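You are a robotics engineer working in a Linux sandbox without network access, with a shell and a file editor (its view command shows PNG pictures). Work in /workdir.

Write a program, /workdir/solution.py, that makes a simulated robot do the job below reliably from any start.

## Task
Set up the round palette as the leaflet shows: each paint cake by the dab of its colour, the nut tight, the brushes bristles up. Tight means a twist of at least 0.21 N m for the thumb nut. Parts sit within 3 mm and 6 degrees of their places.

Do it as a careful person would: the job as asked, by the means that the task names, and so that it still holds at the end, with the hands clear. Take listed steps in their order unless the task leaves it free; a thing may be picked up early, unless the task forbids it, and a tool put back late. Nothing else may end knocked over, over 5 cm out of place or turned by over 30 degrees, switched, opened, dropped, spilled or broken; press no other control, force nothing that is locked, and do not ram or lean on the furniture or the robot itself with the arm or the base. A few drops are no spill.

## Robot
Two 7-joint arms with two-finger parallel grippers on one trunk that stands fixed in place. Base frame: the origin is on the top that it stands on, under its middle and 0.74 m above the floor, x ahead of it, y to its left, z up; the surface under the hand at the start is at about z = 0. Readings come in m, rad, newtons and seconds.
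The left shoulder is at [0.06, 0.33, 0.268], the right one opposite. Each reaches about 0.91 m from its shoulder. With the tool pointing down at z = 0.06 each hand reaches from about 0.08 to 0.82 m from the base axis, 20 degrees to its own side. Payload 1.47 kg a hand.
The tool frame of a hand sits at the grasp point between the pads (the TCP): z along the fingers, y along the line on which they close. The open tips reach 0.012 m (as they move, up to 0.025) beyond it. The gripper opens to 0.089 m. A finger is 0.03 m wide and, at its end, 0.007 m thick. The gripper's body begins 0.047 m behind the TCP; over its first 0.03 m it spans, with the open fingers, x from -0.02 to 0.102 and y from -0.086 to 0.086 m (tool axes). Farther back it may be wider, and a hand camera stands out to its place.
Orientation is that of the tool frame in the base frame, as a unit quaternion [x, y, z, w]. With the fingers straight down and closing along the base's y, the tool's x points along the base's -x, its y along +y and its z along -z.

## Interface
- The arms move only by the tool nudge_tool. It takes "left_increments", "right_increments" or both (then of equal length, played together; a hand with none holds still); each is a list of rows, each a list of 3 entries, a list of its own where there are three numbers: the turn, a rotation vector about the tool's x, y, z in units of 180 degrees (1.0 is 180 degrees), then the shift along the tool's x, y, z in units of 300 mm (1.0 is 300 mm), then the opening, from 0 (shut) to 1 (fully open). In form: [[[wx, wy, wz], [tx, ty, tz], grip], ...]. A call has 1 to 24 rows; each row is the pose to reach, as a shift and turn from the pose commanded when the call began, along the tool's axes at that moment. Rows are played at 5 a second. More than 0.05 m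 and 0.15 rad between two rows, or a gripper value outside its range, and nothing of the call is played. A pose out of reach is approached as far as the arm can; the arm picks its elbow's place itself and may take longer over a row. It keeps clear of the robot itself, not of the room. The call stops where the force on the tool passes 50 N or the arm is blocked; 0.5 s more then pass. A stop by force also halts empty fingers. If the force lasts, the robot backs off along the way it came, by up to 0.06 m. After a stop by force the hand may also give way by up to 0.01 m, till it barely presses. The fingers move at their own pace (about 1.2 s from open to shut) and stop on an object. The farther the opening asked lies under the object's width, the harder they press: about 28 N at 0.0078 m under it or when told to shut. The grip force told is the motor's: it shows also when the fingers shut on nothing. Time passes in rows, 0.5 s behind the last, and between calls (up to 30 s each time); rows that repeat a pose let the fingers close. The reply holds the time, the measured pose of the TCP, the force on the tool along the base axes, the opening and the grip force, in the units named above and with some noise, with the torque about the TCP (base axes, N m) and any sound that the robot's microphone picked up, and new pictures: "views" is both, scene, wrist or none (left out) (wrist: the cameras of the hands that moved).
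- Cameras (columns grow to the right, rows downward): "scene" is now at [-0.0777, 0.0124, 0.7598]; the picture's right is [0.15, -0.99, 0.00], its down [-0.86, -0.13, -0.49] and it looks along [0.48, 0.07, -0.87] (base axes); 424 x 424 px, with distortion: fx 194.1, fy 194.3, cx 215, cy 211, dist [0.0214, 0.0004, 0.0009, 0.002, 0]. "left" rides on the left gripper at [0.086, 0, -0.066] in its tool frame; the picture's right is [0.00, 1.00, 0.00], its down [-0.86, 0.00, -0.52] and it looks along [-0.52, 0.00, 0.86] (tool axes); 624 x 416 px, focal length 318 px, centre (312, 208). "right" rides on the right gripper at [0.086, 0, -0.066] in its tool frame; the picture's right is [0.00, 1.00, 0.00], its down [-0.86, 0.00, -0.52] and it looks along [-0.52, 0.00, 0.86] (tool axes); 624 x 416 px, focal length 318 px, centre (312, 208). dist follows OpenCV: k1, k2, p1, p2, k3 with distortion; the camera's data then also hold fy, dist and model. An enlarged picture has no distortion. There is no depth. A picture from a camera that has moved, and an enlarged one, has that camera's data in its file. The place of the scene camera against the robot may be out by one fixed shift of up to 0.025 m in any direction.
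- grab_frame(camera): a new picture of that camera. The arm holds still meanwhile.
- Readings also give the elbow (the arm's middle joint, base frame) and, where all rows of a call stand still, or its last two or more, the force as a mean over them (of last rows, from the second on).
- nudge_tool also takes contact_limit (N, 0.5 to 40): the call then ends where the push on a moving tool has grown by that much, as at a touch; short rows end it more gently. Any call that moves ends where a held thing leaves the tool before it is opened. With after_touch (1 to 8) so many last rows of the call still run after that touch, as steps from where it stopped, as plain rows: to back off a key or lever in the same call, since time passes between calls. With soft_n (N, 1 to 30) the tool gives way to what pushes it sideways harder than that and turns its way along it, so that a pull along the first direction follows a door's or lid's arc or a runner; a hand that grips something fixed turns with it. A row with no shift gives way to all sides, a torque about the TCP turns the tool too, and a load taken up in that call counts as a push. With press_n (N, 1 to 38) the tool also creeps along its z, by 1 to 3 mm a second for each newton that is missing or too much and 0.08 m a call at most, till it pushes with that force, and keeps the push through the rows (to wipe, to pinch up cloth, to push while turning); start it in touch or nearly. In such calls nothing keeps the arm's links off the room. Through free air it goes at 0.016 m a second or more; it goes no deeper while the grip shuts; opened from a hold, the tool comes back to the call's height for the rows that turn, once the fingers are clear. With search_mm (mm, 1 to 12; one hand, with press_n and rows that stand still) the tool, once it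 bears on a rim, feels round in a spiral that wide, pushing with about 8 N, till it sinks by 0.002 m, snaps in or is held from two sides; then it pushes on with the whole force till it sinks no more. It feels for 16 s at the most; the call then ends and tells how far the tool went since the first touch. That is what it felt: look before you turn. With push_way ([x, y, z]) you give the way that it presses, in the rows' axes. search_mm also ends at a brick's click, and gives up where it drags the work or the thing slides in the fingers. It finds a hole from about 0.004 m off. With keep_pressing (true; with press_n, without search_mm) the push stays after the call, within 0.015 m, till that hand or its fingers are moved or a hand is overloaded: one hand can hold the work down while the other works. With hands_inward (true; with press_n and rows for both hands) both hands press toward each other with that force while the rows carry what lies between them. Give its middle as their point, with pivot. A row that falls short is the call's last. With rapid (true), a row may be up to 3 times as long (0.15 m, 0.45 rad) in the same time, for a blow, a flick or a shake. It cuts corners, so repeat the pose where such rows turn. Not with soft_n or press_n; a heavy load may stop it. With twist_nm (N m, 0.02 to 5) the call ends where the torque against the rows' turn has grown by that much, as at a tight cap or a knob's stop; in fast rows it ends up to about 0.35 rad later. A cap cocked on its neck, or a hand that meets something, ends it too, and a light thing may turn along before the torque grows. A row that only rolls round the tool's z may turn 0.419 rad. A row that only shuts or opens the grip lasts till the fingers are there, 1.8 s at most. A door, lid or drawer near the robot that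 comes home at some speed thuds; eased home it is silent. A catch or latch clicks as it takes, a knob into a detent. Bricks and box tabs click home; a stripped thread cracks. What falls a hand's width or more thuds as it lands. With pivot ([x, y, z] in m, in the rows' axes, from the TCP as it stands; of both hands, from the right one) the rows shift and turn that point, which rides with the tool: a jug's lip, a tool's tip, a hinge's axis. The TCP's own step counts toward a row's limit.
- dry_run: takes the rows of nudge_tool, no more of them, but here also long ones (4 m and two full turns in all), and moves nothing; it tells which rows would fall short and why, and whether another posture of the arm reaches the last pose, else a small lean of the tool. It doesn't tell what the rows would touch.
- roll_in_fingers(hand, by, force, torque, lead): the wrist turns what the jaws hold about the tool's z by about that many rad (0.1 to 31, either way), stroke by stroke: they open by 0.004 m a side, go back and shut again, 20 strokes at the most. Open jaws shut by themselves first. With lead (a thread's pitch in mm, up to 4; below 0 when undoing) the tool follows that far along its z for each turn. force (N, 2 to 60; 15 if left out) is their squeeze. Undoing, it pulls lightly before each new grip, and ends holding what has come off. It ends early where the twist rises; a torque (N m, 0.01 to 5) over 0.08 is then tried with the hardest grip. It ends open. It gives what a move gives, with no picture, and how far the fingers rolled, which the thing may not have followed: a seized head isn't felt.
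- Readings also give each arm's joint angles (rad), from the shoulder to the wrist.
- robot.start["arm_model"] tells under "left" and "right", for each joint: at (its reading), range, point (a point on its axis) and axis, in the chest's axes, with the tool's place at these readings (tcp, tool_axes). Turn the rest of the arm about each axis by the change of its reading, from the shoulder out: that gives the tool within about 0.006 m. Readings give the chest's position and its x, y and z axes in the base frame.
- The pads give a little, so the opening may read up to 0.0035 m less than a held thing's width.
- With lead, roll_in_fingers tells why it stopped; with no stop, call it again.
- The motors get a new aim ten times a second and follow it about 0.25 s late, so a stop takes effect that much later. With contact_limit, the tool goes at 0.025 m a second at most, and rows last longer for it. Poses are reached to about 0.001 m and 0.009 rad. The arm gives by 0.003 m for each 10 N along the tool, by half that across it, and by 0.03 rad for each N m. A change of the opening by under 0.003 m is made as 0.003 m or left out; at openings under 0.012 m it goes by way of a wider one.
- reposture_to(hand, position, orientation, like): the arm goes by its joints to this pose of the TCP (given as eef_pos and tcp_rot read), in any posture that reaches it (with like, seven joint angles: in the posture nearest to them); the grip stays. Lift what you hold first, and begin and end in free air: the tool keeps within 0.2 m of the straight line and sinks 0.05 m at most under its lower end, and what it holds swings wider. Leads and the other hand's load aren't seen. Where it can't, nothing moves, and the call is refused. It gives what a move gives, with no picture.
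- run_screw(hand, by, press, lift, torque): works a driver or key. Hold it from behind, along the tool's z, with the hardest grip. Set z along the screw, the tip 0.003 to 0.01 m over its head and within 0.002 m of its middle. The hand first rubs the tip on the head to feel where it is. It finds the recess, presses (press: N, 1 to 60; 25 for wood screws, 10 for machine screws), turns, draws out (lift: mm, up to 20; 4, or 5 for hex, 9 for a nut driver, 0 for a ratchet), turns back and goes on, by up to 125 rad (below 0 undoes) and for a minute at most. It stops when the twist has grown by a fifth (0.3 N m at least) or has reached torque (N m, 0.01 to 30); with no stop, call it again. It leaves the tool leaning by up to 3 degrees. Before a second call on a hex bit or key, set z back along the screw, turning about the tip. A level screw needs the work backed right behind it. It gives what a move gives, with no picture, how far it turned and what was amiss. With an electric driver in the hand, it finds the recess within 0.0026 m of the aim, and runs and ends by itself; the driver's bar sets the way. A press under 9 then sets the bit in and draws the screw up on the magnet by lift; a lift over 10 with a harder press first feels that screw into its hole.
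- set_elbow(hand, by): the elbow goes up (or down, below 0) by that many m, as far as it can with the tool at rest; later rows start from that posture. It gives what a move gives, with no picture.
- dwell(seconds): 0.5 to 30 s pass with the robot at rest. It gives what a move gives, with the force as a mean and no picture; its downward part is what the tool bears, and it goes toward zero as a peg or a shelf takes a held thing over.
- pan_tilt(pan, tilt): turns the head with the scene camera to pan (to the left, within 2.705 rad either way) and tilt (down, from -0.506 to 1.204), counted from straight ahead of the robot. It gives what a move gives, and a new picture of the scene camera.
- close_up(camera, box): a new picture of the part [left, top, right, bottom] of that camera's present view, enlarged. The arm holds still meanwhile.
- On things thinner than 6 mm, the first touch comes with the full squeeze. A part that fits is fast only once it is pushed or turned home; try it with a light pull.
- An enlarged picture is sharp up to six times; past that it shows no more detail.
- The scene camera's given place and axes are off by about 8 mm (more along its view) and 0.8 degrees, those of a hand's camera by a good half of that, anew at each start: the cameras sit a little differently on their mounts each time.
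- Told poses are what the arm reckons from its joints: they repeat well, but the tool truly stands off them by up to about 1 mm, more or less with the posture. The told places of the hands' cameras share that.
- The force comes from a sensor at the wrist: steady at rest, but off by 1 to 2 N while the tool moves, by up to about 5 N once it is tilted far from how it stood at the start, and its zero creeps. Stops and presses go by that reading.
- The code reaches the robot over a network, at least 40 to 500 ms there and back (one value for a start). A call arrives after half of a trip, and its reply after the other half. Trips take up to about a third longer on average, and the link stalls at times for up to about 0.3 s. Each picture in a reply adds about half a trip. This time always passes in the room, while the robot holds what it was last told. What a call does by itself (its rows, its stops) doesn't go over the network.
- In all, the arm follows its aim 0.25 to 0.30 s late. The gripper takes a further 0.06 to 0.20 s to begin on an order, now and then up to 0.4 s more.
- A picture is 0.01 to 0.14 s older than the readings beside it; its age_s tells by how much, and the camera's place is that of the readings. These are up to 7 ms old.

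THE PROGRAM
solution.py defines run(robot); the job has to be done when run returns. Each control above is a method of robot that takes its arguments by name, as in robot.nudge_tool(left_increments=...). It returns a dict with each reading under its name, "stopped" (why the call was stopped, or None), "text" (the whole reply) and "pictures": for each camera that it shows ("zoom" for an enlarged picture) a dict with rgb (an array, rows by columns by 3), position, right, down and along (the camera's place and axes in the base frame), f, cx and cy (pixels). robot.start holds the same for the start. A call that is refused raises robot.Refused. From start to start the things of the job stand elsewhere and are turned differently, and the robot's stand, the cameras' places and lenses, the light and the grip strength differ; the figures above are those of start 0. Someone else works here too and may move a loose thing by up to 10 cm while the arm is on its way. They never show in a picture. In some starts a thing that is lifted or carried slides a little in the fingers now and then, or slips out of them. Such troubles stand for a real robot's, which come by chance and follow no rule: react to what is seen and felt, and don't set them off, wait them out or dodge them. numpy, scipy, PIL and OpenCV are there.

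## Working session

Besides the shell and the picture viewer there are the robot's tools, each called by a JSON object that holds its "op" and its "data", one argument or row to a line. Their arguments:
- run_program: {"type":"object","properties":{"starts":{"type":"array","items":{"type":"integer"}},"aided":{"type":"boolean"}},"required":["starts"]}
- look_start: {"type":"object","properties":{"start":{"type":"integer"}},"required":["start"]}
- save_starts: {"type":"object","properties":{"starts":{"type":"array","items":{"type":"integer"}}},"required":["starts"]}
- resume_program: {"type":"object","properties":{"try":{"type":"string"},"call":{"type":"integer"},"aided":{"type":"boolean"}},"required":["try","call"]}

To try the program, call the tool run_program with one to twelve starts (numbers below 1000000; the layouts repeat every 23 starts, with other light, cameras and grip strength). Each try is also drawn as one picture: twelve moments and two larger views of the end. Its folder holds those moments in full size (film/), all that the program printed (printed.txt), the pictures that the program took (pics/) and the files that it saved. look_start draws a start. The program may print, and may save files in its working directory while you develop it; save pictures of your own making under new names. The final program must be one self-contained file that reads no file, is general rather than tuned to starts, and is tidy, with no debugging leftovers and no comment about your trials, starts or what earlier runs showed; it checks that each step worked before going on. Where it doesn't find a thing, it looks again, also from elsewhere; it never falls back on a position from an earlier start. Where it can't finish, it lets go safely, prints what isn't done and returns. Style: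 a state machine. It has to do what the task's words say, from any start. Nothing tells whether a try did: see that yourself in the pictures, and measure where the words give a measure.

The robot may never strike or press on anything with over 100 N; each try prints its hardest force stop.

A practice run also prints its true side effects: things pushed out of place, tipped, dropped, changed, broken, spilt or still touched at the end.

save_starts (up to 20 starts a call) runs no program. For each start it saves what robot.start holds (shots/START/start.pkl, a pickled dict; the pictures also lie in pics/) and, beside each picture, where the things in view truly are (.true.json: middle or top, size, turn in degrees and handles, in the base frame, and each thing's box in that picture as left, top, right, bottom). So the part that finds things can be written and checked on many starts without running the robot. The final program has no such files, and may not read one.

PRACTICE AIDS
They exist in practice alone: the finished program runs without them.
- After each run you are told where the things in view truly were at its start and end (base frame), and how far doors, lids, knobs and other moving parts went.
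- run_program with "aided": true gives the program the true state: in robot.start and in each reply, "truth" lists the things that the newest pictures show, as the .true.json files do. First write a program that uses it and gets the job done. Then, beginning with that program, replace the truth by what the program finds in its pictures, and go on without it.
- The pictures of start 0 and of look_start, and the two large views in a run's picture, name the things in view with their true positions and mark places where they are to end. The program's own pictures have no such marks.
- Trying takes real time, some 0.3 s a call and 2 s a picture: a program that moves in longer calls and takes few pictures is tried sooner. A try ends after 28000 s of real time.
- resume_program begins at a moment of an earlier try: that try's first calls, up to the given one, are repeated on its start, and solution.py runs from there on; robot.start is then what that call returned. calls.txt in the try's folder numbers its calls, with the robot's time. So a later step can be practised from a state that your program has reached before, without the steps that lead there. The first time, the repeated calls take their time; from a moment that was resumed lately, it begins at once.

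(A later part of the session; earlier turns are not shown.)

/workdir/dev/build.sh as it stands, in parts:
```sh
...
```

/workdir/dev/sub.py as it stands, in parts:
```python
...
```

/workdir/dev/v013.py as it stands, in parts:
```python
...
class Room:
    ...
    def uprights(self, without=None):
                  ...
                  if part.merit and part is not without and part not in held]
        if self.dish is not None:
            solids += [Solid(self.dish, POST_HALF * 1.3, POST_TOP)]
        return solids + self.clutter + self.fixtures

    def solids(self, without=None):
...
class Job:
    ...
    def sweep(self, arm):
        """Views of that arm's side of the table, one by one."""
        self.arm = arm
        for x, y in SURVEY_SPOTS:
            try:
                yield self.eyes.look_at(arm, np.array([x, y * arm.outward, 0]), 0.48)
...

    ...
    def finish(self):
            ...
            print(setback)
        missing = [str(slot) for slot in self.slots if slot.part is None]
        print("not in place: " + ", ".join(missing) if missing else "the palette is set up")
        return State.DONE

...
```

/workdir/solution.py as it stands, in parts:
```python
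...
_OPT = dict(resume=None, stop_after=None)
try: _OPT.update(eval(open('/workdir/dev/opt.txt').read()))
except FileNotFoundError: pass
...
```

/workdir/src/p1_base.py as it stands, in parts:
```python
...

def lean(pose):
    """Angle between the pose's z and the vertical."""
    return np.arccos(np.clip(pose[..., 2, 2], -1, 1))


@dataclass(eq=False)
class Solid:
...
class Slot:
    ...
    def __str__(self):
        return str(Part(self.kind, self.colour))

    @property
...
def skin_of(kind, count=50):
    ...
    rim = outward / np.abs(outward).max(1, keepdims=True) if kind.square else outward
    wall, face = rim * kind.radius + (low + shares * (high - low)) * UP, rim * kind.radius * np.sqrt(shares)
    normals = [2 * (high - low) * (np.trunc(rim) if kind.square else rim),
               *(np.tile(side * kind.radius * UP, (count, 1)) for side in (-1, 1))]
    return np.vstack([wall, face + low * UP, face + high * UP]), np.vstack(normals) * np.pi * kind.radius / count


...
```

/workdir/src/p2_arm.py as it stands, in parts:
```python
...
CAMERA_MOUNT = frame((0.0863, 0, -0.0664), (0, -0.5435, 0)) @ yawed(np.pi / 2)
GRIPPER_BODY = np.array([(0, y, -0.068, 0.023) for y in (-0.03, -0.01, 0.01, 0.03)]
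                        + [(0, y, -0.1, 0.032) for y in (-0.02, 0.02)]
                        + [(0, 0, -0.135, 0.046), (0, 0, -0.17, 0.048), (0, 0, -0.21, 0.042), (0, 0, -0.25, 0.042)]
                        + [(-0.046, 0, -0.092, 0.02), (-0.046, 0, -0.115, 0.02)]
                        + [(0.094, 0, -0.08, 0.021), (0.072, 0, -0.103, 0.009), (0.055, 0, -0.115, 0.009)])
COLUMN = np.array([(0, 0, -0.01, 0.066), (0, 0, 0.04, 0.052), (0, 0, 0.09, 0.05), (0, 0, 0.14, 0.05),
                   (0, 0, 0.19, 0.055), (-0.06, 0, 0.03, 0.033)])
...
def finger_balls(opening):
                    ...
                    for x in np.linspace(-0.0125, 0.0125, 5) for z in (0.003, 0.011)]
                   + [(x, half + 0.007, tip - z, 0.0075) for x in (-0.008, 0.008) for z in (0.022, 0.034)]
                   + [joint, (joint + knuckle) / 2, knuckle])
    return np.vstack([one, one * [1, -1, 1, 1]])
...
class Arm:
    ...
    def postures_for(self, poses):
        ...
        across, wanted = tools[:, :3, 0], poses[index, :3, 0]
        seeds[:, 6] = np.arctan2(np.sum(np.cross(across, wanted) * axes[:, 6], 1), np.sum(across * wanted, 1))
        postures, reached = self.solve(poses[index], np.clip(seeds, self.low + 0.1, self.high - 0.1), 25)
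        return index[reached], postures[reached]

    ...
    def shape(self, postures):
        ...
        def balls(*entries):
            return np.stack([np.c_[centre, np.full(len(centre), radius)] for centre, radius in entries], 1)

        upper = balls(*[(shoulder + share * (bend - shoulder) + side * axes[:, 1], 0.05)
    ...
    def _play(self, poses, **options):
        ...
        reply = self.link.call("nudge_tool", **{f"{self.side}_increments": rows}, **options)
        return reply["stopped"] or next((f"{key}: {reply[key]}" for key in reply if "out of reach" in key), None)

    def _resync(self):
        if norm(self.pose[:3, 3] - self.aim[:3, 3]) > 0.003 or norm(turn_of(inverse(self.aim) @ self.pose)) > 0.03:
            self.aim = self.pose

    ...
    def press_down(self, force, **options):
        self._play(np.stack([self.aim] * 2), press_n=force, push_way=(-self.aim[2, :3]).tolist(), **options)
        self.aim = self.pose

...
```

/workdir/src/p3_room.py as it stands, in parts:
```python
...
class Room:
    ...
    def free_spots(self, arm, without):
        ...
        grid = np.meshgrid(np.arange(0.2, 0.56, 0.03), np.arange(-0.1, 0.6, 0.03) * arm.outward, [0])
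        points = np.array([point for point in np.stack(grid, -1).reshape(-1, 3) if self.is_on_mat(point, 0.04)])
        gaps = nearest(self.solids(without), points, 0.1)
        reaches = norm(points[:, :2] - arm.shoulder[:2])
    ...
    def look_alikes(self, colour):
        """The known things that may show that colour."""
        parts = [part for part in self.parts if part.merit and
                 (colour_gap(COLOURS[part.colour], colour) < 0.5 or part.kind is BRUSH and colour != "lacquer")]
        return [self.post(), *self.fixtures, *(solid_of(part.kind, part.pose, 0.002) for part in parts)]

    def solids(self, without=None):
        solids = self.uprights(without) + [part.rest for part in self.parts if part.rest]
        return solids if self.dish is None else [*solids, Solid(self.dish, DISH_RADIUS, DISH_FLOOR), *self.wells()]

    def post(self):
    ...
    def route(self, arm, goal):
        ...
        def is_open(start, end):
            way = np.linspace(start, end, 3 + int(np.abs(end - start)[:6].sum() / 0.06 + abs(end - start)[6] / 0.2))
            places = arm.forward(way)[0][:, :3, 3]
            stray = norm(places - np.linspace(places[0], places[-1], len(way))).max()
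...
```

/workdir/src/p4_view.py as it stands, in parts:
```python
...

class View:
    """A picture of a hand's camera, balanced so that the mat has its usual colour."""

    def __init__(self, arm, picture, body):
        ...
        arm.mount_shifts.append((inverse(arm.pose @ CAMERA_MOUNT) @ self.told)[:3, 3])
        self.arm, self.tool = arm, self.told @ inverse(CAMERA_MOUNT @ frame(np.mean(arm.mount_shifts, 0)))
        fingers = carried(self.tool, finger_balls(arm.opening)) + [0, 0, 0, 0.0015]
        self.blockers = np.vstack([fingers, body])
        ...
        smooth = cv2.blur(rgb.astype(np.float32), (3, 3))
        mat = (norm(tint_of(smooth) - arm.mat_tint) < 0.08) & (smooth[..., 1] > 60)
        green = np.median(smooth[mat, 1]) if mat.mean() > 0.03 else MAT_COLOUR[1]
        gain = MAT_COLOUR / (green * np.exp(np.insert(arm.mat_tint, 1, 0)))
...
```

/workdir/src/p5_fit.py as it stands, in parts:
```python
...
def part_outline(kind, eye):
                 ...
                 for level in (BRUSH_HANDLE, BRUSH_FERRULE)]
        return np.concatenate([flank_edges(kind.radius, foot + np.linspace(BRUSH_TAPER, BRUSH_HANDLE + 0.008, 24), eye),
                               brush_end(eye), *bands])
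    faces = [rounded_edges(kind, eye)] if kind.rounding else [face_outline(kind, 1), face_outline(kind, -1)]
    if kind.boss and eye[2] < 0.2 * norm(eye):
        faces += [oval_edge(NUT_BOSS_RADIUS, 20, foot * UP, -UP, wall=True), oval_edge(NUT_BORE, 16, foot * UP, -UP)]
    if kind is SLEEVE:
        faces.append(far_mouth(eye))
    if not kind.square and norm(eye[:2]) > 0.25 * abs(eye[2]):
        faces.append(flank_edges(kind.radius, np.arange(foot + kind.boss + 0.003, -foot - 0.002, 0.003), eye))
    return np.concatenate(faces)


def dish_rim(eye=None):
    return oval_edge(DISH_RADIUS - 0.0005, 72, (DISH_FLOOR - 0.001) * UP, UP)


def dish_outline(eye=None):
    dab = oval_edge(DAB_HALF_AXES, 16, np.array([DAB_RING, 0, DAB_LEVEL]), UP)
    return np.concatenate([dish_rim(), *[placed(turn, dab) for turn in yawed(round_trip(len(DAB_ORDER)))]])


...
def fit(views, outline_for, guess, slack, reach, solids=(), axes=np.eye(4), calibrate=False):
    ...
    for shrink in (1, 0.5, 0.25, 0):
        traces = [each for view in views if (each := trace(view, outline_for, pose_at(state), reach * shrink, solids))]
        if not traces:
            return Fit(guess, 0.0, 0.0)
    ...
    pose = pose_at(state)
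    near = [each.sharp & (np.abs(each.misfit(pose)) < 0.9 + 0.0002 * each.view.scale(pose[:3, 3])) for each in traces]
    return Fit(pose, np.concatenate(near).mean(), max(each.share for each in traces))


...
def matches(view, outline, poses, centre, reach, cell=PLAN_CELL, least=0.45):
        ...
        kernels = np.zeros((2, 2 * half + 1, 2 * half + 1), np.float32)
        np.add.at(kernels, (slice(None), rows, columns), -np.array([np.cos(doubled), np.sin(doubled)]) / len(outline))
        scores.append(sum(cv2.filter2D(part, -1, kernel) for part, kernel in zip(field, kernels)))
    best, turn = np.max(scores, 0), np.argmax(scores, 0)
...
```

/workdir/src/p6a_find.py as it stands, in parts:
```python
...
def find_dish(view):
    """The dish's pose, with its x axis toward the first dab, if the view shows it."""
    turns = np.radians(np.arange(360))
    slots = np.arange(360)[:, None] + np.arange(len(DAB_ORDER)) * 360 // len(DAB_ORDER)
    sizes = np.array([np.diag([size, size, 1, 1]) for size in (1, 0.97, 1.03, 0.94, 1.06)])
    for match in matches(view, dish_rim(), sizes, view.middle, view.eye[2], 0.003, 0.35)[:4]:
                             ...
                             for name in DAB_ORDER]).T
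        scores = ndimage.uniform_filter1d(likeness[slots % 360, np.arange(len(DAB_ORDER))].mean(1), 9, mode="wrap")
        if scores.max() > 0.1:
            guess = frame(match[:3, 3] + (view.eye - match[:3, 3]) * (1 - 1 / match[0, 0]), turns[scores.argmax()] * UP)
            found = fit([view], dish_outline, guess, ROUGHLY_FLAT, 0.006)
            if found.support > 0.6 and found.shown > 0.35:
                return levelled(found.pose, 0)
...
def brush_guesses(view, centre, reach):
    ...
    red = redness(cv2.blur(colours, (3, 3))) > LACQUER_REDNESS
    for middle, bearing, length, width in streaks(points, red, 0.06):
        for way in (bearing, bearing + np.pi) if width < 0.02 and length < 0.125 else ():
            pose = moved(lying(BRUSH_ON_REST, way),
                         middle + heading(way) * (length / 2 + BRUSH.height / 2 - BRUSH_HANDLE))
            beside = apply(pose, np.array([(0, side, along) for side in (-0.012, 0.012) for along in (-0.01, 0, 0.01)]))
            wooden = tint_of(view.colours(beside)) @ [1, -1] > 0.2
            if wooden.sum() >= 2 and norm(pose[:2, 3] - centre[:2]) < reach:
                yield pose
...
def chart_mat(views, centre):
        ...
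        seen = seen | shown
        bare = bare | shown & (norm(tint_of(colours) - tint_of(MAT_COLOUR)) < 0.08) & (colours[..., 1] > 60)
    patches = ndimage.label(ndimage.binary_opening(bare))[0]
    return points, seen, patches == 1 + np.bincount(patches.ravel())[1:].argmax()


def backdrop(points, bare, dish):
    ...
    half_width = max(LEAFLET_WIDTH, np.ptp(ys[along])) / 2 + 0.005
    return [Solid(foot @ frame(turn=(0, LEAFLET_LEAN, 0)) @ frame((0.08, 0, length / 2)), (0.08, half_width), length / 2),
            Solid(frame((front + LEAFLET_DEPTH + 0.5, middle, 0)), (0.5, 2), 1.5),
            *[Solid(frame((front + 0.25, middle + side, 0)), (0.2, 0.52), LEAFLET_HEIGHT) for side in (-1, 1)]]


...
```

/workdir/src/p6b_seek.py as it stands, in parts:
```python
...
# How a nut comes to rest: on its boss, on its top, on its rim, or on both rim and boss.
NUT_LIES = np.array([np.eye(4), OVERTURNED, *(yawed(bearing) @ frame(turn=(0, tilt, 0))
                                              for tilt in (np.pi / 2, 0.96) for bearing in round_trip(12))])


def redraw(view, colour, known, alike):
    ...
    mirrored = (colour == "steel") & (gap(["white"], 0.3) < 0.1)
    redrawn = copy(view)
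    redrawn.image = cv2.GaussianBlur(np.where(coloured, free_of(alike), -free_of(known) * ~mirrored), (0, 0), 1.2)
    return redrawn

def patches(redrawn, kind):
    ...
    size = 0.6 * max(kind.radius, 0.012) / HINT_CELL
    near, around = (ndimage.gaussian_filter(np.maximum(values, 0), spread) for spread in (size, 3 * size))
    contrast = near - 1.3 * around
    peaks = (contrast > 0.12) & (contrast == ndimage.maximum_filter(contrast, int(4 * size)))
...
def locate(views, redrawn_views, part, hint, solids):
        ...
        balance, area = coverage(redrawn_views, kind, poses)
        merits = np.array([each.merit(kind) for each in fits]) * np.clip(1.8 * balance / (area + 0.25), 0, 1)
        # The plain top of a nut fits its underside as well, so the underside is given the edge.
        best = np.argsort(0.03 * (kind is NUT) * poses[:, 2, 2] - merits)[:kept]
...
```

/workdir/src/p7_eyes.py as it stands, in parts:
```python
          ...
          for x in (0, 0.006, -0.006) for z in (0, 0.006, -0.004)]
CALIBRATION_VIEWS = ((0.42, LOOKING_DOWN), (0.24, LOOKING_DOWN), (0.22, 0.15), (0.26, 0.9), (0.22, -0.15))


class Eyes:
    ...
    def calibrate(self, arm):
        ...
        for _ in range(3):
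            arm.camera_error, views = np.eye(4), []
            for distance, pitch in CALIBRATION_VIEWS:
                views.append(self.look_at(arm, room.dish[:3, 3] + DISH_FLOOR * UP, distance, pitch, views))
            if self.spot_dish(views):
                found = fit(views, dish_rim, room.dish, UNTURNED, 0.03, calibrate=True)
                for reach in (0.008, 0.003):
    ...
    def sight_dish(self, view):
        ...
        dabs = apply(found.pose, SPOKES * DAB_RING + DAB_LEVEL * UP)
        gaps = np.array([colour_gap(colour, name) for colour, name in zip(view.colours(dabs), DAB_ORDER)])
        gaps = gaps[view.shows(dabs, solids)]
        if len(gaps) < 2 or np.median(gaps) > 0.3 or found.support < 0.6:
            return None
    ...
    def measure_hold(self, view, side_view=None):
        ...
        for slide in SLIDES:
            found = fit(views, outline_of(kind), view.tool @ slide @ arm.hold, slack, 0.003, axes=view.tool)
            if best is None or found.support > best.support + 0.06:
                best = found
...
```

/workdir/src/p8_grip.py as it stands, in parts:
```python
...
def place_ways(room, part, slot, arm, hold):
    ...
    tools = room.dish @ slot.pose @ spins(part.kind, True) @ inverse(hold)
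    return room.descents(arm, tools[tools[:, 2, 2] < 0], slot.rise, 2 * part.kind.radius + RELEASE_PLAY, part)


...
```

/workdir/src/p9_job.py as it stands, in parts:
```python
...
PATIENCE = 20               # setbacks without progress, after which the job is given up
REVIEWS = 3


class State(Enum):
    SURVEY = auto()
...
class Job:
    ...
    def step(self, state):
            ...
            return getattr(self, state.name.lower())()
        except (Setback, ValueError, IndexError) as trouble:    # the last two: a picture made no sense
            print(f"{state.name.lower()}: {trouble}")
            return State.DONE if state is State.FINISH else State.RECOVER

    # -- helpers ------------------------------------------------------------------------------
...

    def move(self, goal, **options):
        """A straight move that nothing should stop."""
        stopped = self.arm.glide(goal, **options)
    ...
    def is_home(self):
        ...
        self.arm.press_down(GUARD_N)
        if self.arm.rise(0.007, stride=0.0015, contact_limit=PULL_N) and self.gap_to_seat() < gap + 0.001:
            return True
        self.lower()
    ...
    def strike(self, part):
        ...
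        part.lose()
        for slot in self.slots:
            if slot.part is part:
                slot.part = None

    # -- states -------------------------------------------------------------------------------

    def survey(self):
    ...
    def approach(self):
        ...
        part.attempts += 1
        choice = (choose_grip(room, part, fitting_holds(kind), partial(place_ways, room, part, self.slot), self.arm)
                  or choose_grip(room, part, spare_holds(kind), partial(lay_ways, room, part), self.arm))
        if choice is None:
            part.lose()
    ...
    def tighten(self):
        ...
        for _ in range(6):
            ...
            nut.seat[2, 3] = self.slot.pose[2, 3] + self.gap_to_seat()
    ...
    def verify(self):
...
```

```bash
cd /workdir; cat > /tmp/e.py <<'E'
import sys; sys.path[:0]=['/workdir/dev']
from sub import sub
sub('src/p9_job.py','''        except (Setback, ValueError, IndexError) as trouble:    # the last two: a picture made no sense
            print(f"{state.name.lower()}: {trouble}")
            return State.DONE if state is State.FINISH else State.RECOVER
''','''        except TROUBLES as trouble:
            print(f"{state.name.lower()}: {trouble}")
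            return State.RECOVER
''')
sub('src/p9_job.py','''        except Setback as setback:
            print(f"finish: {setback}")
''','''        except TROUBLES as trouble:
            print(f"finish: {trouble}")
''')
sub('src/p9_job.py','''REVIEWS = 3
''','''REVIEWS = 3
# Besides setbacks: what a picture raises that shows nothing to measure.
TROUBLES = (Setback, ValueError, IndexError, cv2.error)
''')
E
python3 /tmp/e.py
cat > dev/lint.py <<'E'
import ast,re,sys,collections,builtins
s=open('/workdir/solution.py').read(); t=ast.parse(s)
W=int(sys.argv[1]) if len(sys.argv)>1 else 110
for i,l in enumerate(s.split('\n'),1):
    if len(l)>W or l!=l.rstrip(): print('LONG',i,len(l),l.strip()[:70])
loads=collections.Counter(n.id for n in ast.walk(t) if isinstance(n,ast.Name) and isinstance(n.ctx,ast.Load))
attrs=collections.Counter(n.attr for n in ast.walk(t) if isinstance(n,ast.Attribute) and isinstance(n.ctx,ast.Load))
defined=set(dir(builtins))
for n in ast.walk(t):
    if isinstance(n,(ast.FunctionDef,ast.ClassDef)):
        defined.add(n.name)
        if not loads[n.name] and not attrs[n.name] and not n.name.startswith('__'): print('UNUSED def',n.name)
    if isinstance(n,ast.alias):
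        defined.add(n.asname or n.name)
        if not loads[n.asname or n.name]: print('UNUSED import',n.name)
    if isinstance(n,ast.arg): defined.add(n.arg)
    if isinstance(n,ast.ExceptHandler) and n.name: defined.add(n.name)
    if isinstance(n,ast.Name) and isinstance(n.ctx,ast.Store):
        defined.add(n.id)
        if not loads[n.id] and not attrs[n.id] and n.id!='_': print('UNUSED name',n.id,n.lineno)
    if isinstance(n,ast.Attribute) and isinstance(n.ctx,ast.Store) and not attrs[n.attr]: print('UNUSED attr',n.attr,n.lineno)
    if isinstance(n,ast.FunctionDef):
        used={m.id for m in ast.walk(n) if isinstance(m,ast.Name) and isinstance(m.ctx,ast.Load)}
        for m in ast.walk(n):
            if isinstance(m,ast.arg) and m.arg not in used and m.arg!='self': print('UNUSED arg',n.name,m.arg)
            if isinstance(m,ast.Name) and isinstance(m.ctx,ast.Store) and m.id not in used and m.id!='_': print('UNUSED local',n.name,m.id)
for k in loads:
    if k not in defined: print('UNDEFINED',k)
print('lines',s.count('\n'), 'triple blanks', len(re.findall(r'\n\n\n\n',s)))
E
bash dev/build.sh; python3 dev/lint.py 105
```

```text
LONG 343 108 wall, face = rim * kind.radius + (low + shares * (high - low)) * UP, r
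LONG 346 113 return np.vstack([wall, face + low * UP, face + high * UP]), np.vstack
LONG 375 115 + [(0, 0, -0.135, 0.046), (0, 0, -0.17, 0.048), (0, 0, -0.21, 0.042), 
LONG 377 107 + [(0.094, 0, -0.08, 0.021), (0.072, 0, -0.103, 0.009), (0.055, 0, -0.
LONG 397 106 + [(x, half + 0.007, tip - z, 0.0075) for x in (-0.008, 0.008) for z i
LONG 504 110 seeds[:, 6] = np.arctan2(np.sum(np.cross(across, wanted) * axes[:, 6],
LONG 522 107 return np.stack([np.c_[centre, np.full(len(centre), radius)] for centr
LONG 562 113 return reply["stopped"] or next((f"{key}: {reply[key]}" for key in rep
LONG 565 115 if norm(self.pose[:3, 3] - self.aim[:3, 3]) > 0.003 or norm(turn_of(in
LONG 593 108 self._play(np.stack([self.aim] * 2), press_n=force, push_way=(-self.ai
LONG 727 112 points = np.array([point for point in np.stack(grid, -1).reshape(-1, 3
LONG 742 112 (colour_gap(COLOURS[part.colour], colour) < 0.5 or part.kind is BRUSH 
LONG 747 115 return solids if self.dish is None else [*solids, Solid(self.dish, DIS
LONG 846 116 way = np.linspace(start, end, 3 + int(np.abs(end - start)[:6].sum() / 
LONG 962 106 self.arm, self.tool = arm, self.told @ inverse(CAMERA_MOUNT @ frame(np
LONG 1136 120 return np.concatenate([flank_edges(kind.radius, foot + np.linspace(BRU
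LONG 1138 108 faces = [rounded_edges(kind, eye)] if kind.rounding else [face_outline
LONG 1140 117 faces += [oval_edge(NUT_BOSS_RADIUS, 20, foot * UP, -UP, wall=True), o
LONG 1144 110 faces.append(flank_edges(kind.radius, np.arange(foot + kind.boss + 0.0
LONG 1154 107 return np.concatenate([dish_rim(), *[placed(turn, dab) for turn in yaw
LONG 1231 119 traces = [each for view in views if (each := trace(view, outline_for, 
LONG 1237 118 near = [each.sharp & (np.abs(each.misfit(pose)) < 0.9 + 0.0002 * each.
LONG 1262 118 np.add.at(kernels, (slice(None), rows, columns), -np.array([np.cos(dou
LONG 1298 115 scores = ndimage.uniform_filter1d(likeness[slots % 360, np.arange(len(
LONG 1300 120 guess = frame(match[:3, 3] + (view.eye - match[:3, 3]) * (1 - 1 / matc
LONG 1384 120 beside = apply(pose, np.array([(0, side, along) for side in (-0.012, 0
LONG 1421 108 bare = bare | shown & (norm(tint_of(colours) - tint_of(MAT_COLOUR)) < 
LONG 1440 122 return [Solid(foot @ frame(turn=(0, LEAFLET_LEAN, 0)) @ frame((0.08, 0
LONG 1442 111 *[Solid(frame((front + 0.25, middle + side, 0)), (0.2, 0.52), LEAFLET_
LONG 1469 108 for tilt in (np.pi / 2, 0.96) for bearing in round_trip(12))])
LONG 1491 114 redrawn.image = cv2.GaussianBlur(np.where(coloured, free_of(alike), -f
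LONG 1499 106 near, around = (ndimage.gaussian_filter(np.maximum(values, 0), spread)
LONG 1551 109 merits = np.array([each.merit(kind) for each in fits]) * np.clip(1.8 *
LONG 1566 106 CALIBRATION_VIEWS = ((0.42, LOOKING_DOWN), (0.24, LOOKING_DOWN), (0.22
LONG 1634 107 views.append(self.look_at(arm, room.dish[:3, 3] + DISH_FLOOR * UP, dis
LONG 1649 106 gaps = np.array([colour_gap(colour, name) for colour, name in zip(view
LONG 1697 108 found = fit(views, outline_of(kind), view.tool @ slide @ arm.hold, sla
LONG 1848 110 return room.descents(arm, tools[tools[:, 2, 2] < 0], slot.rise, 2 * pa
LONG 2031 106 if self.arm.rise(0.007, stride=0.0015, contact_limit=PULL_N) and self.
LONG 2117 106 if slot.part is None and part.seat is None and slot.is_for(part) and s
LONG 2126 116 choice = (choose_grip(room, part, fitting_holds(kind), partial(place_w
LONG 2228 107 self.move(self.over_seat(max(nut.seat[2, 3] - self.slot.pose[2, 3], 0)
LONG 2290 107 views.append(self.eyes.view_dish(self.arm, 0.15, views, [unit(outward 
LONG 2291 107 doubtful = [slot for slot in doubtful if self.eyes.seat_of(views[-1], 
LONG 2307 112 missing = [f"{slot} (tight)" if slot.screwed else str(slot) for slot i
UNUSED def lean
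UNUSED arg dish_rim eye
UNUSED arg dish_outline eye
UNUSED def survey
UNUSED def choose
UNUSED def search
UNUSED def approach
UNUSED def grasp
UNUSED def carry
UNUSED def align
UNUSED def tighten
UNUSED def release
UNUSED def verify
UNUSED def set_down
UNUSED def recover
UNUSED def review
UNUSED def finish
lines 2313 triple blanks 1
```

```bash
cd /workdir; cp -r src /tmp/src_before_tidy; cat > /tmp/e.py <<'E'
import sys; sys.path[:0]=['/workdir/dev']
from sub import sub
f='src/p1_base.py'
sub(f,'''def lean(pose):
    """Angle between the pose's z and the vertical."""
    return np.arccos(np.clip(pose[..., 2, 2], -1, 1))


''','')
sub(f,'''    wall, face = rim * kind.radius + (low + shares * (high - low)) * UP, rim * kind.radius * np.sqrt(shares)
    normals = [2 * (high - low) * (np.trunc(rim) if kind.square else rim),
               *(np.tile(side * kind.radius * UP, (count, 1)) for side in (-1, 1))]
    return np.vstack([wall, face + low * UP, face + high * UP]), np.vstack(normals) * np.pi * kind.radius / count
''','''    wall = rim * kind.radius + (low + shares * (high - low)) * UP
    face = rim * kind.radius * np.sqrt(shares)
    spots = [wall, face + low * UP, face + high * UP]
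    normals = [2 * (high - low) * (np.trunc(rim) if kind.square else rim),
               *(np.tile(side * kind.radius * UP, (count, 1)) for side in (-1, 1))]
    return np.vstack(spots), np.vstack(normals) * np.pi * kind.radius / count
''')
f='src/p2_arm.py'
sub(f,'''GRIPPER_BODY = np.array([(0, y, -0.068, 0.023) for y in (-0.03, -0.01, 0.01, 0.03)]
                        + [(0, y, -0.1, 0.032) for y in (-0.02, 0.02)]
                        + [(0, 0, -0.135, 0.046), (0, 0, -0.17, 0.048), (0, 0, -0.21, 0.042), (0, 0, -0.25, 0.042)]
                        + [(-0.046, 0, -0.092, 0.02), (-0.046, 0, -0.115, 0.02)]
                        + [(0.094, 0, -0.08, 0.021), (0.072, 0, -0.103, 0.009), (0.055, 0, -0.115, 0.009)])
''','''# The robot's body as balls (x, y, z, radius): in the tool frame, under a shoulder, in the base frame.
GRIPPER_BODY = np.array([
    *[(0, y, -0.068, 0.023) for y in (-0.03, -0.01, 0.01, 0.03)],
    (0, -0.02, -0.1, 0.032), (0, 0.02, -0.1, 0.032),
    (0, 0, -0.135, 0.046), (0, 0, -0.17, 0.048), (0, 0, -0.21, 0.042), (0, 0, -0.25, 0.042),
    (-0.046, 0, -0.092, 0.02), (-0.046, 0, -0.115, 0.02),
    (0.094, 0, -0.08, 0.021), (0.072, 0, -0.103, 0.009), (0.055, 0, -0.115, 0.009)])
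''')
sub(f,'''                   + [(x, half + 0.007, tip - z, 0.0075) for x in (-0.008, 0.008) for z in (0.022, 0.034)]
''','''                   + [(x, half + 0.007, tip - z, 0.0075)
                      for x in (-0.008, 0.008) for z in (0.022, 0.034)]
''')
sub(f,'''        seeds[:, 6] = np.arctan2(np.sum(np.cross(across, wanted) * axes[:, 6], 1), np.sum(across * wanted, 1))
''','''        seeds[:, 6] = np.arctan2(np.sum(np.cross(across, wanted) * axes[:, 6], 1),
                                 np.sum(across * wanted, 1))
''')
sub(f,'''            return np.stack([np.c_[centre, np.full(len(centre), radius)] for centre, radius in entries], 1)
''','''            return np.stack([np.c_[centre, np.full(len(centre), size)] for centre, size in entries], 1)
''')
sub(f,'''        return reply["stopped"] or next((f"{key}: {reply[key]}" for key in reply if "out of reach" in key), None)
''','''        shortfalls = (f"{key}: {reply[key]}" for key in reply if "out of reach" in key)
        return reply["stopped"] or next(shortfalls, None)
''')
sub(f,'''        if norm(self.pose[:3, 3] - self.aim[:3, 3]) > 0.003 or norm(turn_of(inverse(self.aim) @ self.pose)) > 0.03:
''','''        lag = inverse(self.aim) @ self.pose
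        if norm(lag[:3, 3]) > 0.003 or norm(turn_of(lag)) > 0.03:
''')
sub(f,'''        self._play(np.stack([self.aim] * 2), press_n=force, push_way=(-self.aim[2, :3]).tolist(), **options)
''','''        down = (-self.aim[2, :3]).tolist()
        self._play(np.stack([self.aim] * 2), press_n=force, push_way=down, **options)
''')
f='src/p3_room.py'
sub(f,'''        points = np.array([point for point in np.stack(grid, -1).reshape(-1, 3) if self.is_on_mat(point, 0.04)])
''','''        points = np.stack(grid, -1).reshape(-1, 3)
        points = points[[self.is_on_mat(point, 0.04) for point in points]]
''')
sub(f,'''        parts = [part for part in self.parts if part.merit and
                 (colour_gap(COLOURS[part.colour], colour) < 0.5 or part.kind is BRUSH and colour != "lacquer")]
''','''        parts = [part for part in self.parts if part.merit
                 and (part.kind is BRUSH or colour_gap(COLOURS[part.colour], colour) < 0.5)]
''')
sub(f,'''        return solids if self.dish is None else [*solids, Solid(self.dish, DISH_RADIUS, DISH_FLOOR), *self.wells()]
''','''        if self.dish is not None:
            solids += [Solid(self.dish, DISH_RADIUS, DISH_FLOOR), *self.wells()]
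        return solids
''')
sub(f,'''            way = np.linspace(start, end, 3 + int(np.abs(end - start)[:6].sum() / 0.06 + abs(end - start)[6] / 0.2))
''','''            turns = np.abs(end - start)
            way = np.linspace(start, end, 3 + int(turns[:6].sum() / 0.06 + turns[6] / 0.2))
''')
f='src/p4_view.py'
sub(f,'''        self.arm, self.tool = arm, self.told @ inverse(CAMERA_MOUNT @ frame(np.mean(arm.mount_shifts, 0)))
''','''        self.arm = arm
        self.tool = self.told @ inverse(CAMERA_MOUNT @ frame(np.mean(arm.mount_shifts, 0)))
''')
f='src/p5_fit.py'
sub(f,'''        return np.concatenate([flank_edges(kind.radius, foot + np.linspace(BRUSH_TAPER, BRUSH_HANDLE + 0.008, 24), eye),
                               brush_end(eye), *bands])
    faces = [rounded_edges(kind, eye)] if kind.rounding else [face_outline(kind, 1), face_outline(kind, -1)]
    if kind.boss and eye[2] < 0.2 * norm(eye):
        faces += [oval_edge(NUT_BOSS_RADIUS, 20, foot * UP, -UP, wall=True), oval_edge(NUT_BORE, 16, foot * UP, -UP)]
    if kind is SLEEVE:
        faces.append(far_mouth(eye))
    if not kind.square and norm(eye[:2]) > 0.25 * abs(eye[2]):
        faces.append(flank_edges(kind.radius, np.arange(foot + kind.boss + 0.003, -foot - 0.002, 0.003), eye))
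    return np.concatenate(faces)


def dish_rim(eye=None):
''','''        levels = foot + np.linspace(BRUSH_TAPER, BRUSH_HANDLE + 0.008, 24)
        return np.concatenate([flank_edges(kind.radius, levels, eye), brush_end(eye), *bands])
    if kind.rounding:
        edges = [rounded_edges(kind, eye)]
    else:
        edges = [face_outline(kind, 1), face_outline(kind, -1)]
    if kind.boss and eye[2] < 0.2 * norm(eye):
        edges += [oval_edge(NUT_BOSS_RADIUS, 20, foot * UP, -UP, wall=True),
                  oval_edge(NUT_BORE, 16, foot * UP, -UP)]
    if kind is SLEEVE:
        edges.append(far_mouth(eye))
    if not kind.square and norm(eye[:2]) > 0.25 * abs(eye[2]):
        levels = np.arange(foot + kind.boss + 0.003, -foot - 0.002, 0.003)
        edges.append(flank_edges(kind.radius, levels, eye))
    return np.concatenate(edges)


def dish_rim(_eye=None):
''')
sub(f,'''def dish_outline(eye=None):
    dab = oval_edge(DAB_HALF_AXES, 16, np.array([DAB_RING, 0, DAB_LEVEL]), UP)
    return np.concatenate([dish_rim(), *[placed(turn, dab) for turn in yawed(round_trip(len(DAB_ORDER)))]])
''','''def dish_outline(_eye=None):
    dab = oval_edge(DAB_HALF_AXES, 16, np.array([DAB_RING, 0, DAB_LEVEL]), UP)
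    dabs = [placed(turn, dab) for turn in yawed(round_trip(len(DAB_ORDER)))]
    return np.concatenate([dish_rim(), *dabs])
''')
sub(f,'''        traces = [each for view in views if (each := trace(view, outline_for, pose_at(state), reach * shrink, solids))]
''','''        traces = [trace(view, outline_for, pose_at(state), reach * shrink, solids) for view in views]
        traces = list(filter(None, traces))
''')
sub(f,'''    near = [each.sharp & (np.abs(each.misfit(pose)) < 0.9 + 0.0002 * each.view.scale(pose[:3, 3])) for each in traces]
''','''    near = [each.sharp & (np.abs(each.misfit(pose)) < 0.9 + 0.0002 * each.view.scale(pose[:3, 3]))
            for each in traces]
''')
sub(f,'''        np.add.at(kernels, (slice(None), rows, columns), -np.array([np.cos(doubled), np.sin(doubled)]) / len(outline))
''','''        weights = -np.array([np.cos(doubled), np.sin(doubled)]) / len(outline)
        np.add.at(kernels, (slice(None), rows, columns), weights)
''')
f='src/p6a_find.py'
sub(f,'''    turns = np.radians(np.arange(360))
    slots = np.arange(360)[:, None] + np.arange(len(DAB_ORDER)) * 360 // len(DAB_ORDER)
''','''    turns, dabs = np.radians(np.arange(360)), np.arange(len(DAB_ORDER))
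    degrees = (np.arange(360)[:, None] + dabs * 360 // len(dabs)) % 360
''')
sub(f,'''        scores = ndimage.uniform_filter1d(likeness[slots % 360, np.arange(len(DAB_ORDER))].mean(1), 9, mode="wrap")
        if scores.max() > 0.1:
            guess = frame(match[:3, 3] + (view.eye - match[:3, 3]) * (1 - 1 / match[0, 0]), turns[scores.argmax()] * UP)
            found = fit([view], dish_outline, guess, ROUGHLY_FLAT, 0.006)
''','''        scores = ndimage.uniform_filter1d(likeness[degrees, dabs].mean(1), 9, mode="wrap")
        if scores.max() > 0.1:
            middle = match[:3, 3] + (view.eye - match[:3, 3]) * (1 - 1 / match[0, 0])
            guess = frame(middle, turns[scores.argmax()] * UP)
            found = fit([view], dish_outline, guess, ROUGHLY_FLAT, 0.006)
''')
sub(f,'''    for middle, bearing, length, width in streaks(points, red, 0.06):
        for way in''','''    beside = np.array([(0, side, along) for side in (-0.012, 0.012) for along in (-0.01, 0, 0.01)])
    for middle, bearing, length, width in streaks(points, red, 0.06):
        for way in''')
sub(f,'''            beside = apply(pose, np.array([(0, side, along) for side in (-0.012, 0.012) for along in (-0.01, 0, 0.01)]))
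            wooden = tint_of(view.colours(beside)) @ [1, -1] > 0.2
''','''            wooden = tint_of(view.colours(apply(pose, beside))) @ [1, -1] > 0.2
''')
sub(f,'''        bare = bare | shown & (norm(tint_of(colours) - tint_of(MAT_COLOUR)) < 0.08) & (colours[..., 1] > 60)
    patches = ndimage.label(ndimage.binary_opening(bare))[0]
    return points, seen, patches == 1 + np.bincount(patches.ravel())[1:].argmax()
''','''        bare = bare | shown & looks_like_mat(colours, tint_of(MAT_COLOUR))
    regions = ndimage.label(ndimage.binary_opening(bare))[0]
    return points, seen, regions == 1 + np.bincount(regions.ravel())[1:].argmax()
''')
sub('src/p4_view.py','''class View:
''','''def looks_like_mat(colours, tint):
    return (norm(tint_of(colours) - tint) < 0.08) & (colours[..., 1] > 60)


class View:
''')
sub('src/p4_view.py','''        mat = (norm(tint_of(smooth) - arm.mat_tint) < 0.08) & (smooth[..., 1] > 60)
''','''        mat = looks_like_mat(smooth, arm.mat_tint)
''')
sub(f,'''    return [Solid(foot @ frame(turn=(0, LEAFLET_LEAN, 0)) @ frame((0.08, 0, length / 2)), (0.08, half_width), length / 2),
            Solid(frame((front + LEAFLET_DEPTH + 0.5, middle, 0)), (0.5, 2), 1.5),
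            *[Solid(frame((front + 0.25, middle + side, 0)), (0.2, 0.52), LEAFLET_HEIGHT) for side in (-1, 1)]]
''','''    leaflet = foot @ frame(turn=(0, LEAFLET_LEAN, 0)) @ frame((0.08, 0, length / 2))
    corners = [frame((front + 0.25, middle + side, 0)) for side in (-1, 1)]
    return [Solid(leaflet, (0.08, half_width), length / 2),
            Solid(frame((front + LEAFLET_DEPTH + 0.5, middle, 0)), (0.5, 2), 1.5),
            *[Solid(corner, (0.2, 0.52), LEAFLET_HEIGHT) for corner in corners]]
''')
f='src/p6b_seek.py'
sub(f,'''NUT_LIES = np.array([np.eye(4), OVERTURNED, *(yawed(bearing) @ frame(turn=(0, tilt, 0))
                                              for tilt in (np.pi / 2, 0.96) for bearing in round_trip(12))])
''','''NUT_LIES = np.array([np.eye(4), OVERTURNED,
                     *(yawed(bearing) @ frame(turn=(0, tilt, 0))
                       for tilt in (np.pi / 2, 0.96) for bearing in round_trip(12))])
''')
sub(f,'''    redrawn = copy(view)
    redrawn.image = cv2.GaussianBlur(np.where(coloured, free_of(alike), -free_of(known) * ~mirrored), (0, 0), 1.2)
''','''    marks = np.where(coloured, free_of(alike), -free_of(known) * ~mirrored)
    redrawn = copy(view)
    redrawn.image = cv2.GaussianBlur(marks, (0, 0), 1.2)
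''')
sub(f,'''    near, around = (ndimage.gaussian_filter(np.maximum(values, 0), spread) for spread in (size, 3 * size))
''','''    near, around = (ndimage.gaussian_filter(np.maximum(values, 0), blur) for blur in (size, 3 * size))
''')
sub(f,'''        merits = np.array([each.merit(kind) for each in fits]) * np.clip(1.8 * balance / (area + 0.25), 0, 1)
''','''        merits = np.clip(1.8 * balance / (area + 0.25), 0, 1) * [each.merit(kind) for each in fits]
''')
f='src/p7_eyes.py'
sub(f,'''CALIBRATION_VIEWS = ((0.42, LOOKING_DOWN), (0.24, LOOKING_DOWN), (0.22, 0.15), (0.26, 0.9), (0.22, -0.15))
''','''CALIBRATION_VIEWS = ((0.42, LOOKING_DOWN), (0.24, LOOKING_DOWN),     # distance and pitch
                     (0.22, 0.15), (0.26, 0.9), (0.22, -0.15))
''')
sub(f,'''            arm.camera_error, views = np.eye(4), []
            for distance, pitch in CALIBRATION_VIEWS:
                views.append(self.look_at(arm, room.dish[:3, 3] + DISH_FLOOR * UP, distance, pitch, views))
''','''            arm.camera_error, views = np.eye(4), []
            middle = room.dish[:3, 3] + DISH_FLOOR * UP
            for distance, pitch in CALIBRATION_VIEWS:
                views.append(self.look_at(arm, middle, distance, pitch, views))
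''')
sub(f,'''        gaps = np.array([colour_gap(colour, name) for colour, name in zip(view.colours(dabs), DAB_ORDER)])
        gaps = gaps[view.shows(dabs, solids)]
''','''        gaps = np.array(list(map(colour_gap, view.colours(dabs), DAB_ORDER)))[view.shows(dabs, solids)]
''')
sub(f,'''            found = fit(views, outline_of(kind), view.tool @ slide @ arm.hold, slack, 0.003, axes=view.tool)
''','''            guess = view.tool @ slide @ arm.hold
            found = fit(views, outline_of(kind), guess, slack, 0.003, axes=view.tool)
''')
f='src/p8_grip.py'
sub(f,'''    return room.descents(arm, tools[tools[:, 2, 2] < 0], slot.rise, 2 * part.kind.radius + RELEASE_PLAY, part)
''','''    opening = 2 * part.kind.radius + RELEASE_PLAY
    return room.descents(arm, tools[tools[:, 2, 2] < 0], slot.rise, opening, part)
''')
f='src/p9_job.py'
sub(f,'''        if self.arm.rise(0.007, stride=0.0015, contact_limit=PULL_N) and self.gap_to_seat() < gap + 0.001:
''','''        stopped = self.arm.rise(0.007, stride=0.0015, contact_limit=PULL_N)
        if stopped and self.gap_to_seat() < gap + 0.001:
''')
sub(f,'''                for slot in self.slots:
                    if slot.part is None and part.seat is None and slot.is_for(part) and slot.holds(seat):
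                        self.enter(slot, matched(part.kind, seat, slot.pose))
                return State.CHOOSE
''','''                for slot in self.slots:
                    if slot.part is None and slot.is_for(part) and slot.holds(seat):
                        self.enter(slot, matched(part.kind, seat, slot.pose))
                        break
                return State.CHOOSE
''')
sub(f,'''        choice = (choose_grip(room, part, fitting_holds(kind), partial(place_ways, room, part, self.slot), self.arm)
                  or choose_grip(room, part, spare_holds(kind), partial(lay_ways, room, part), self.arm))
''','''        to_slot, to_mat = partial(place_ways, room, part, self.slot), partial(lay_ways, room, part)
        choice = (choose_grip(room, part, fitting_holds(kind), to_slot, self.arm)
                  or choose_grip(room, part, spare_holds(kind), to_mat, self.arm))
''')
sub(f,'''            self.move(self.over_seat(max(nut.seat[2, 3] - self.slot.pose[2, 3], 0)), contact_limit=GUARD_N)
''','''            to_go = max(nut.seat[2, 3] - self.slot.pose[2, 3], 0)
            self.move(self.over_seat(to_go), contact_limit=GUARD_N)
''')
sub(f,'''        outward = unit(self.room.dish[:3, :3] @ slot.pose[:3, 3] * [1, 1, 0])
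        while seat is None and len(views) < 3:
            views.append(eyes.view_dish(self.arm, 0.15, views, [unit(outward + UP)]))
''','''        while seat is None and len(views) < 3:
            views.append(eyes.view_dish(self.arm, 0.15, views, [self.open_side(slot)]))
''')
sub(f,'''            outward = unit(self.room.dish[:3, :3] @ doubtful[0].pose[:3, 3] * [1, 1, 0])
            views.append(self.eyes.view_dish(self.arm, 0.15, views, [unit(outward + UP)] if views else []))
            doubtful = [slot for slot in doubtful if self.eyes.seat_of(views[-1], slot.part, slot) is None]
''','''            view = self.eyes.view_dish(self.arm, 0.15, views, [self.open_side(doubtful[0])] if views else [])
            views.append(view)
            doubtful = [slot for slot in doubtful if self.eyes.seat_of(view, slot.part, slot) is None]
'''.replace('''            view = self.eyes.view_dish(self.arm, 0.15, views, [self.open_side(doubtful[0])] if views else [])
''','''            sides = [self.open_side(doubtful[0])] if views else []
            view = self.eyes.view_dish(self.arm, 0.15, views, sides)
'''))
sub(f,'''    def move(self, goal, **options):
''','''    def open_side(self, slot):
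        """The direction from which a slot is seen best: from above and from outside the dish."""
        return unit(unit(self.room.dish[:3, :3] @ slot.pose[:3, 3] * [1, 1, 0]) + UP)

    def move(self, goal, **options):
''')
sub(f,'''        missing = [f"{slot} (tight)" if slot.screwed else str(slot) for slot in self.slots if slot.part is None]
''','''        missing = [str(slot) for slot in self.slots if slot.part is None]
''')
sub('src/p1_base.py','''        return str(Part(self.kind, self.colour))
''','''        return str(Part(self.kind, self.colour)) + " (screwed tight)" * self.screwed
''')
E
python3 /tmp/e.py
cat > dev/build.sh <<'E'
#!/bin/bash
# concatenates the parts (and optional extra files) into solution.py
cd /workdir; python3 - "$@" <<'P'
import sys,glob
open('solution.py','w').write('\n\n\n'.join(open(f).read().strip('\n') for f in sorted(glob.glob('src/p*.py'))+sys.argv[1:])+'\n')
P
E
bash dev/build.sh; python3 dev/lint.py 105; cat dev/ld.py; grep -n "lean(" -r dev | head
```

```text
UNUSED arg dish_rim _eye
UNUSED arg dish_outline _eye
UNUSED def survey
UNUSED def choose
UNUSED def search
UNUSED def approach
UNUSED def grasp
UNUSED def carry
UNUSED def align
UNUSED def tighten
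UNUSED def release
UNUSED def verify
UNUSED def set_down
UNUSED def recover
UNUSED def review
UNUSED def finish
lines 2353 triple blanks 0
import sys,pickle,glob,types,numpy as np,cv2,importlib.util
sys.path[:0]=['/workdir/dev']
from mont import mont
import fake
np.set_printoptions(precision=4,suppress=True,linewidth=220)
def lib():
    m=types.ModuleType('S'); sys.modules['S']=m
    src=''.join(open(f).read() for f in sorted(glob.glob('/workdir/src/p*.py')))
    open('/tmp/S.py','w').write(src); exec(compile(src,'/tmp/S.py','exec'),m.__dict__); return m
S=lib()
def mkview(e,arm):
    arm.pose=e['tool']; t=e['told']
    v=S.View(arm,dict(position=t[:3,3],right=t[:3,0],down=t[:3,1],along=t[:3,2],f=e['focal'],cx=e['centre'][0]+.5,cy=e['centre'][1]+.5,rgb=e['rgb']),e['blockers'][34:])
    v.rgb=e['rgb']; v.name=e['name']; v.truth=e.get('truth'); v.e=e; return v
class A:
    def __init__(s,side): s.side=side; s.camera_error=np.eye(4); s.load=None; s.opening=0.012; s.mat_tint=None
def load(path):
    L=pickle.load(open(path+'/log.pkl','rb')); arms={h:A(h) for h in('left','right')}
    return [mkview(e,arms[e['side']]) for e in L if 'rgb' in e],arms
def survey(n): return load(glob.glob(f'/workdir/runs/01[12]_start{n}')[0])
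def truth(vs):
    T={}
    for v in vs:
        for t in v.truth or []: T[(t['name'],tuple(t['centre']))]=t
    return list(T.values())
def calibrated(n):
    vs,arms=survey(n); R=[S.find_dish(v) for v in vs]
    for side,arm in arms.items():
        V=[v for v,r in zip(vs,R) if r is not None and v.arm is arm]; g=[r for v,r in zip(vs,R) if r is not None and v.arm is arm][0]
        f=S.fit(V,S.dish_outline,g,S.ON_A_LEVEL,0.012,calibrate=True); f=S.fit(V,S.dish_outline,f.pose,S.ON_A_LEVEL,0.003,calibrate=True)
    return vs,arms,f.pose
def draw(v,outline_for,pose,half=None,scale=3,solids=()):
    t=S.trace(v,outline_for,pose,0,solids); c=v.pixels(pose[:3,3]); 
    if t is None: return np.zeros((10,10,3),np.uint8)
    px=v.pixels(S.apply(pose,t.points)); half=half or int(abs(px-c).max()+8)
    M=np.array([[scale,0,-(c[0]-half)*scale],[0,scale,-(c[1]-half)*scale]],float)
    im=np.clip(cv2.warpAffine(v.image,M,(int(2*half*scale),)*2,flags=cv2.INTER_CUBIC),0,255).astype(np.uint8)
    m=abs(t.misfit(pose))
    for p,s,e in zip(px,t.sharp,m):
        q=(M@[*p,1]).round().astype(int); cv2.circle(im,tuple(map(int,q)),1,(0,255,0) if s and e<1 else (255,0,0) if s else (0,0,255),-1)
    return im
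dev/bias.py:25:        E.append([*((est[:3,3]-t)@v.pose[:3,:3]*1000),*((arm.hold[:3,3]-nom[:3,3])@S.CAMERA_MOUNT[:3,:3]*1000),np.degrees(S.lean(est))%180])
dev/v013.py:187:def lean(pose):
```

```bash
cd /workdir; cat > dev/replay.py <<'E'
# replays logged states with the present source and compares the calls:  replay.py RUN [every]
import sys; sys.path[:0]=['/workdir/dev']
from lg import *
r=sys.argv[1]; L=read(r); st=[e for e in L if e[0]=='state']; step=int(sys.argv[2]) if len(sys.argv)>2 else 1
class Cmp(Replay):
    def __getattr__(s,name):
        inner=Replay.__getattr__(s,name)
        def call(**kw):
            e=s.q[0]
            def flat(x): return [z for y in x for z in flat(y)] if isinstance(x,(list,tuple)) else [x] if not isinstance(x,str) else []
            a,b=flat(list(kw.values())),flat(list(e[3].values()))
            if e[2]!=name or len(a)!=len(b) or not np.allclose(a,b,atol=2e-3): raise KeyError(f'differs at {e[1]} {name} {e[2]}')
            return inner(**kw)
        return call
ok=0
for a,b in list(zip(st,st[1:]))[::step]:
    job=S._thaw(a[3],Cmp(r,L,a[1]))
    try: nxt=job.step(S.State[a[2]])
    except KeyError as x: print(a[1],a[2],a[4],x); continue
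    if nxt.name!=b[2]: print(a[1],a[2],a[4],'next',nxt,b[2])
    else: ok+=1
print('same',ok)
E
time python3 dev/replay.py 027_start79
```

```text
259 GRASP brown paint cake next State.CARRY RECOVER
360 GRASP brush plate next State.CARRY RECOVER
409 GRASP thumb nut next State.CARRY RECOVER
457 GRASP thumb nut 'differs at 459 nudge_tool nudge_tool'
align: the dish is not where it was
492 INSERT thumb nut 'differs at 496 nudge_tool nudge_tool'
grasp: the right hand was stopped: stopped in row 6 (right hand): the held thing left the tool; the commanded pose is now the measured one
634 GRASP brush next State.CARRY RECOVER
insert: the brush stopped 10.7 mm over its seat
same 214
real	1m45.652s
user	1m47.579s
sys	0m3.967s
```

```bash
cd /workdir; echo "dict(setbacks=21)" > dev/opt.txt; bash dev/build.sh dev/hook.py; python3 -c "import ast;ast.parse(open('solution.py').read())"
```

```text
(no output)
```

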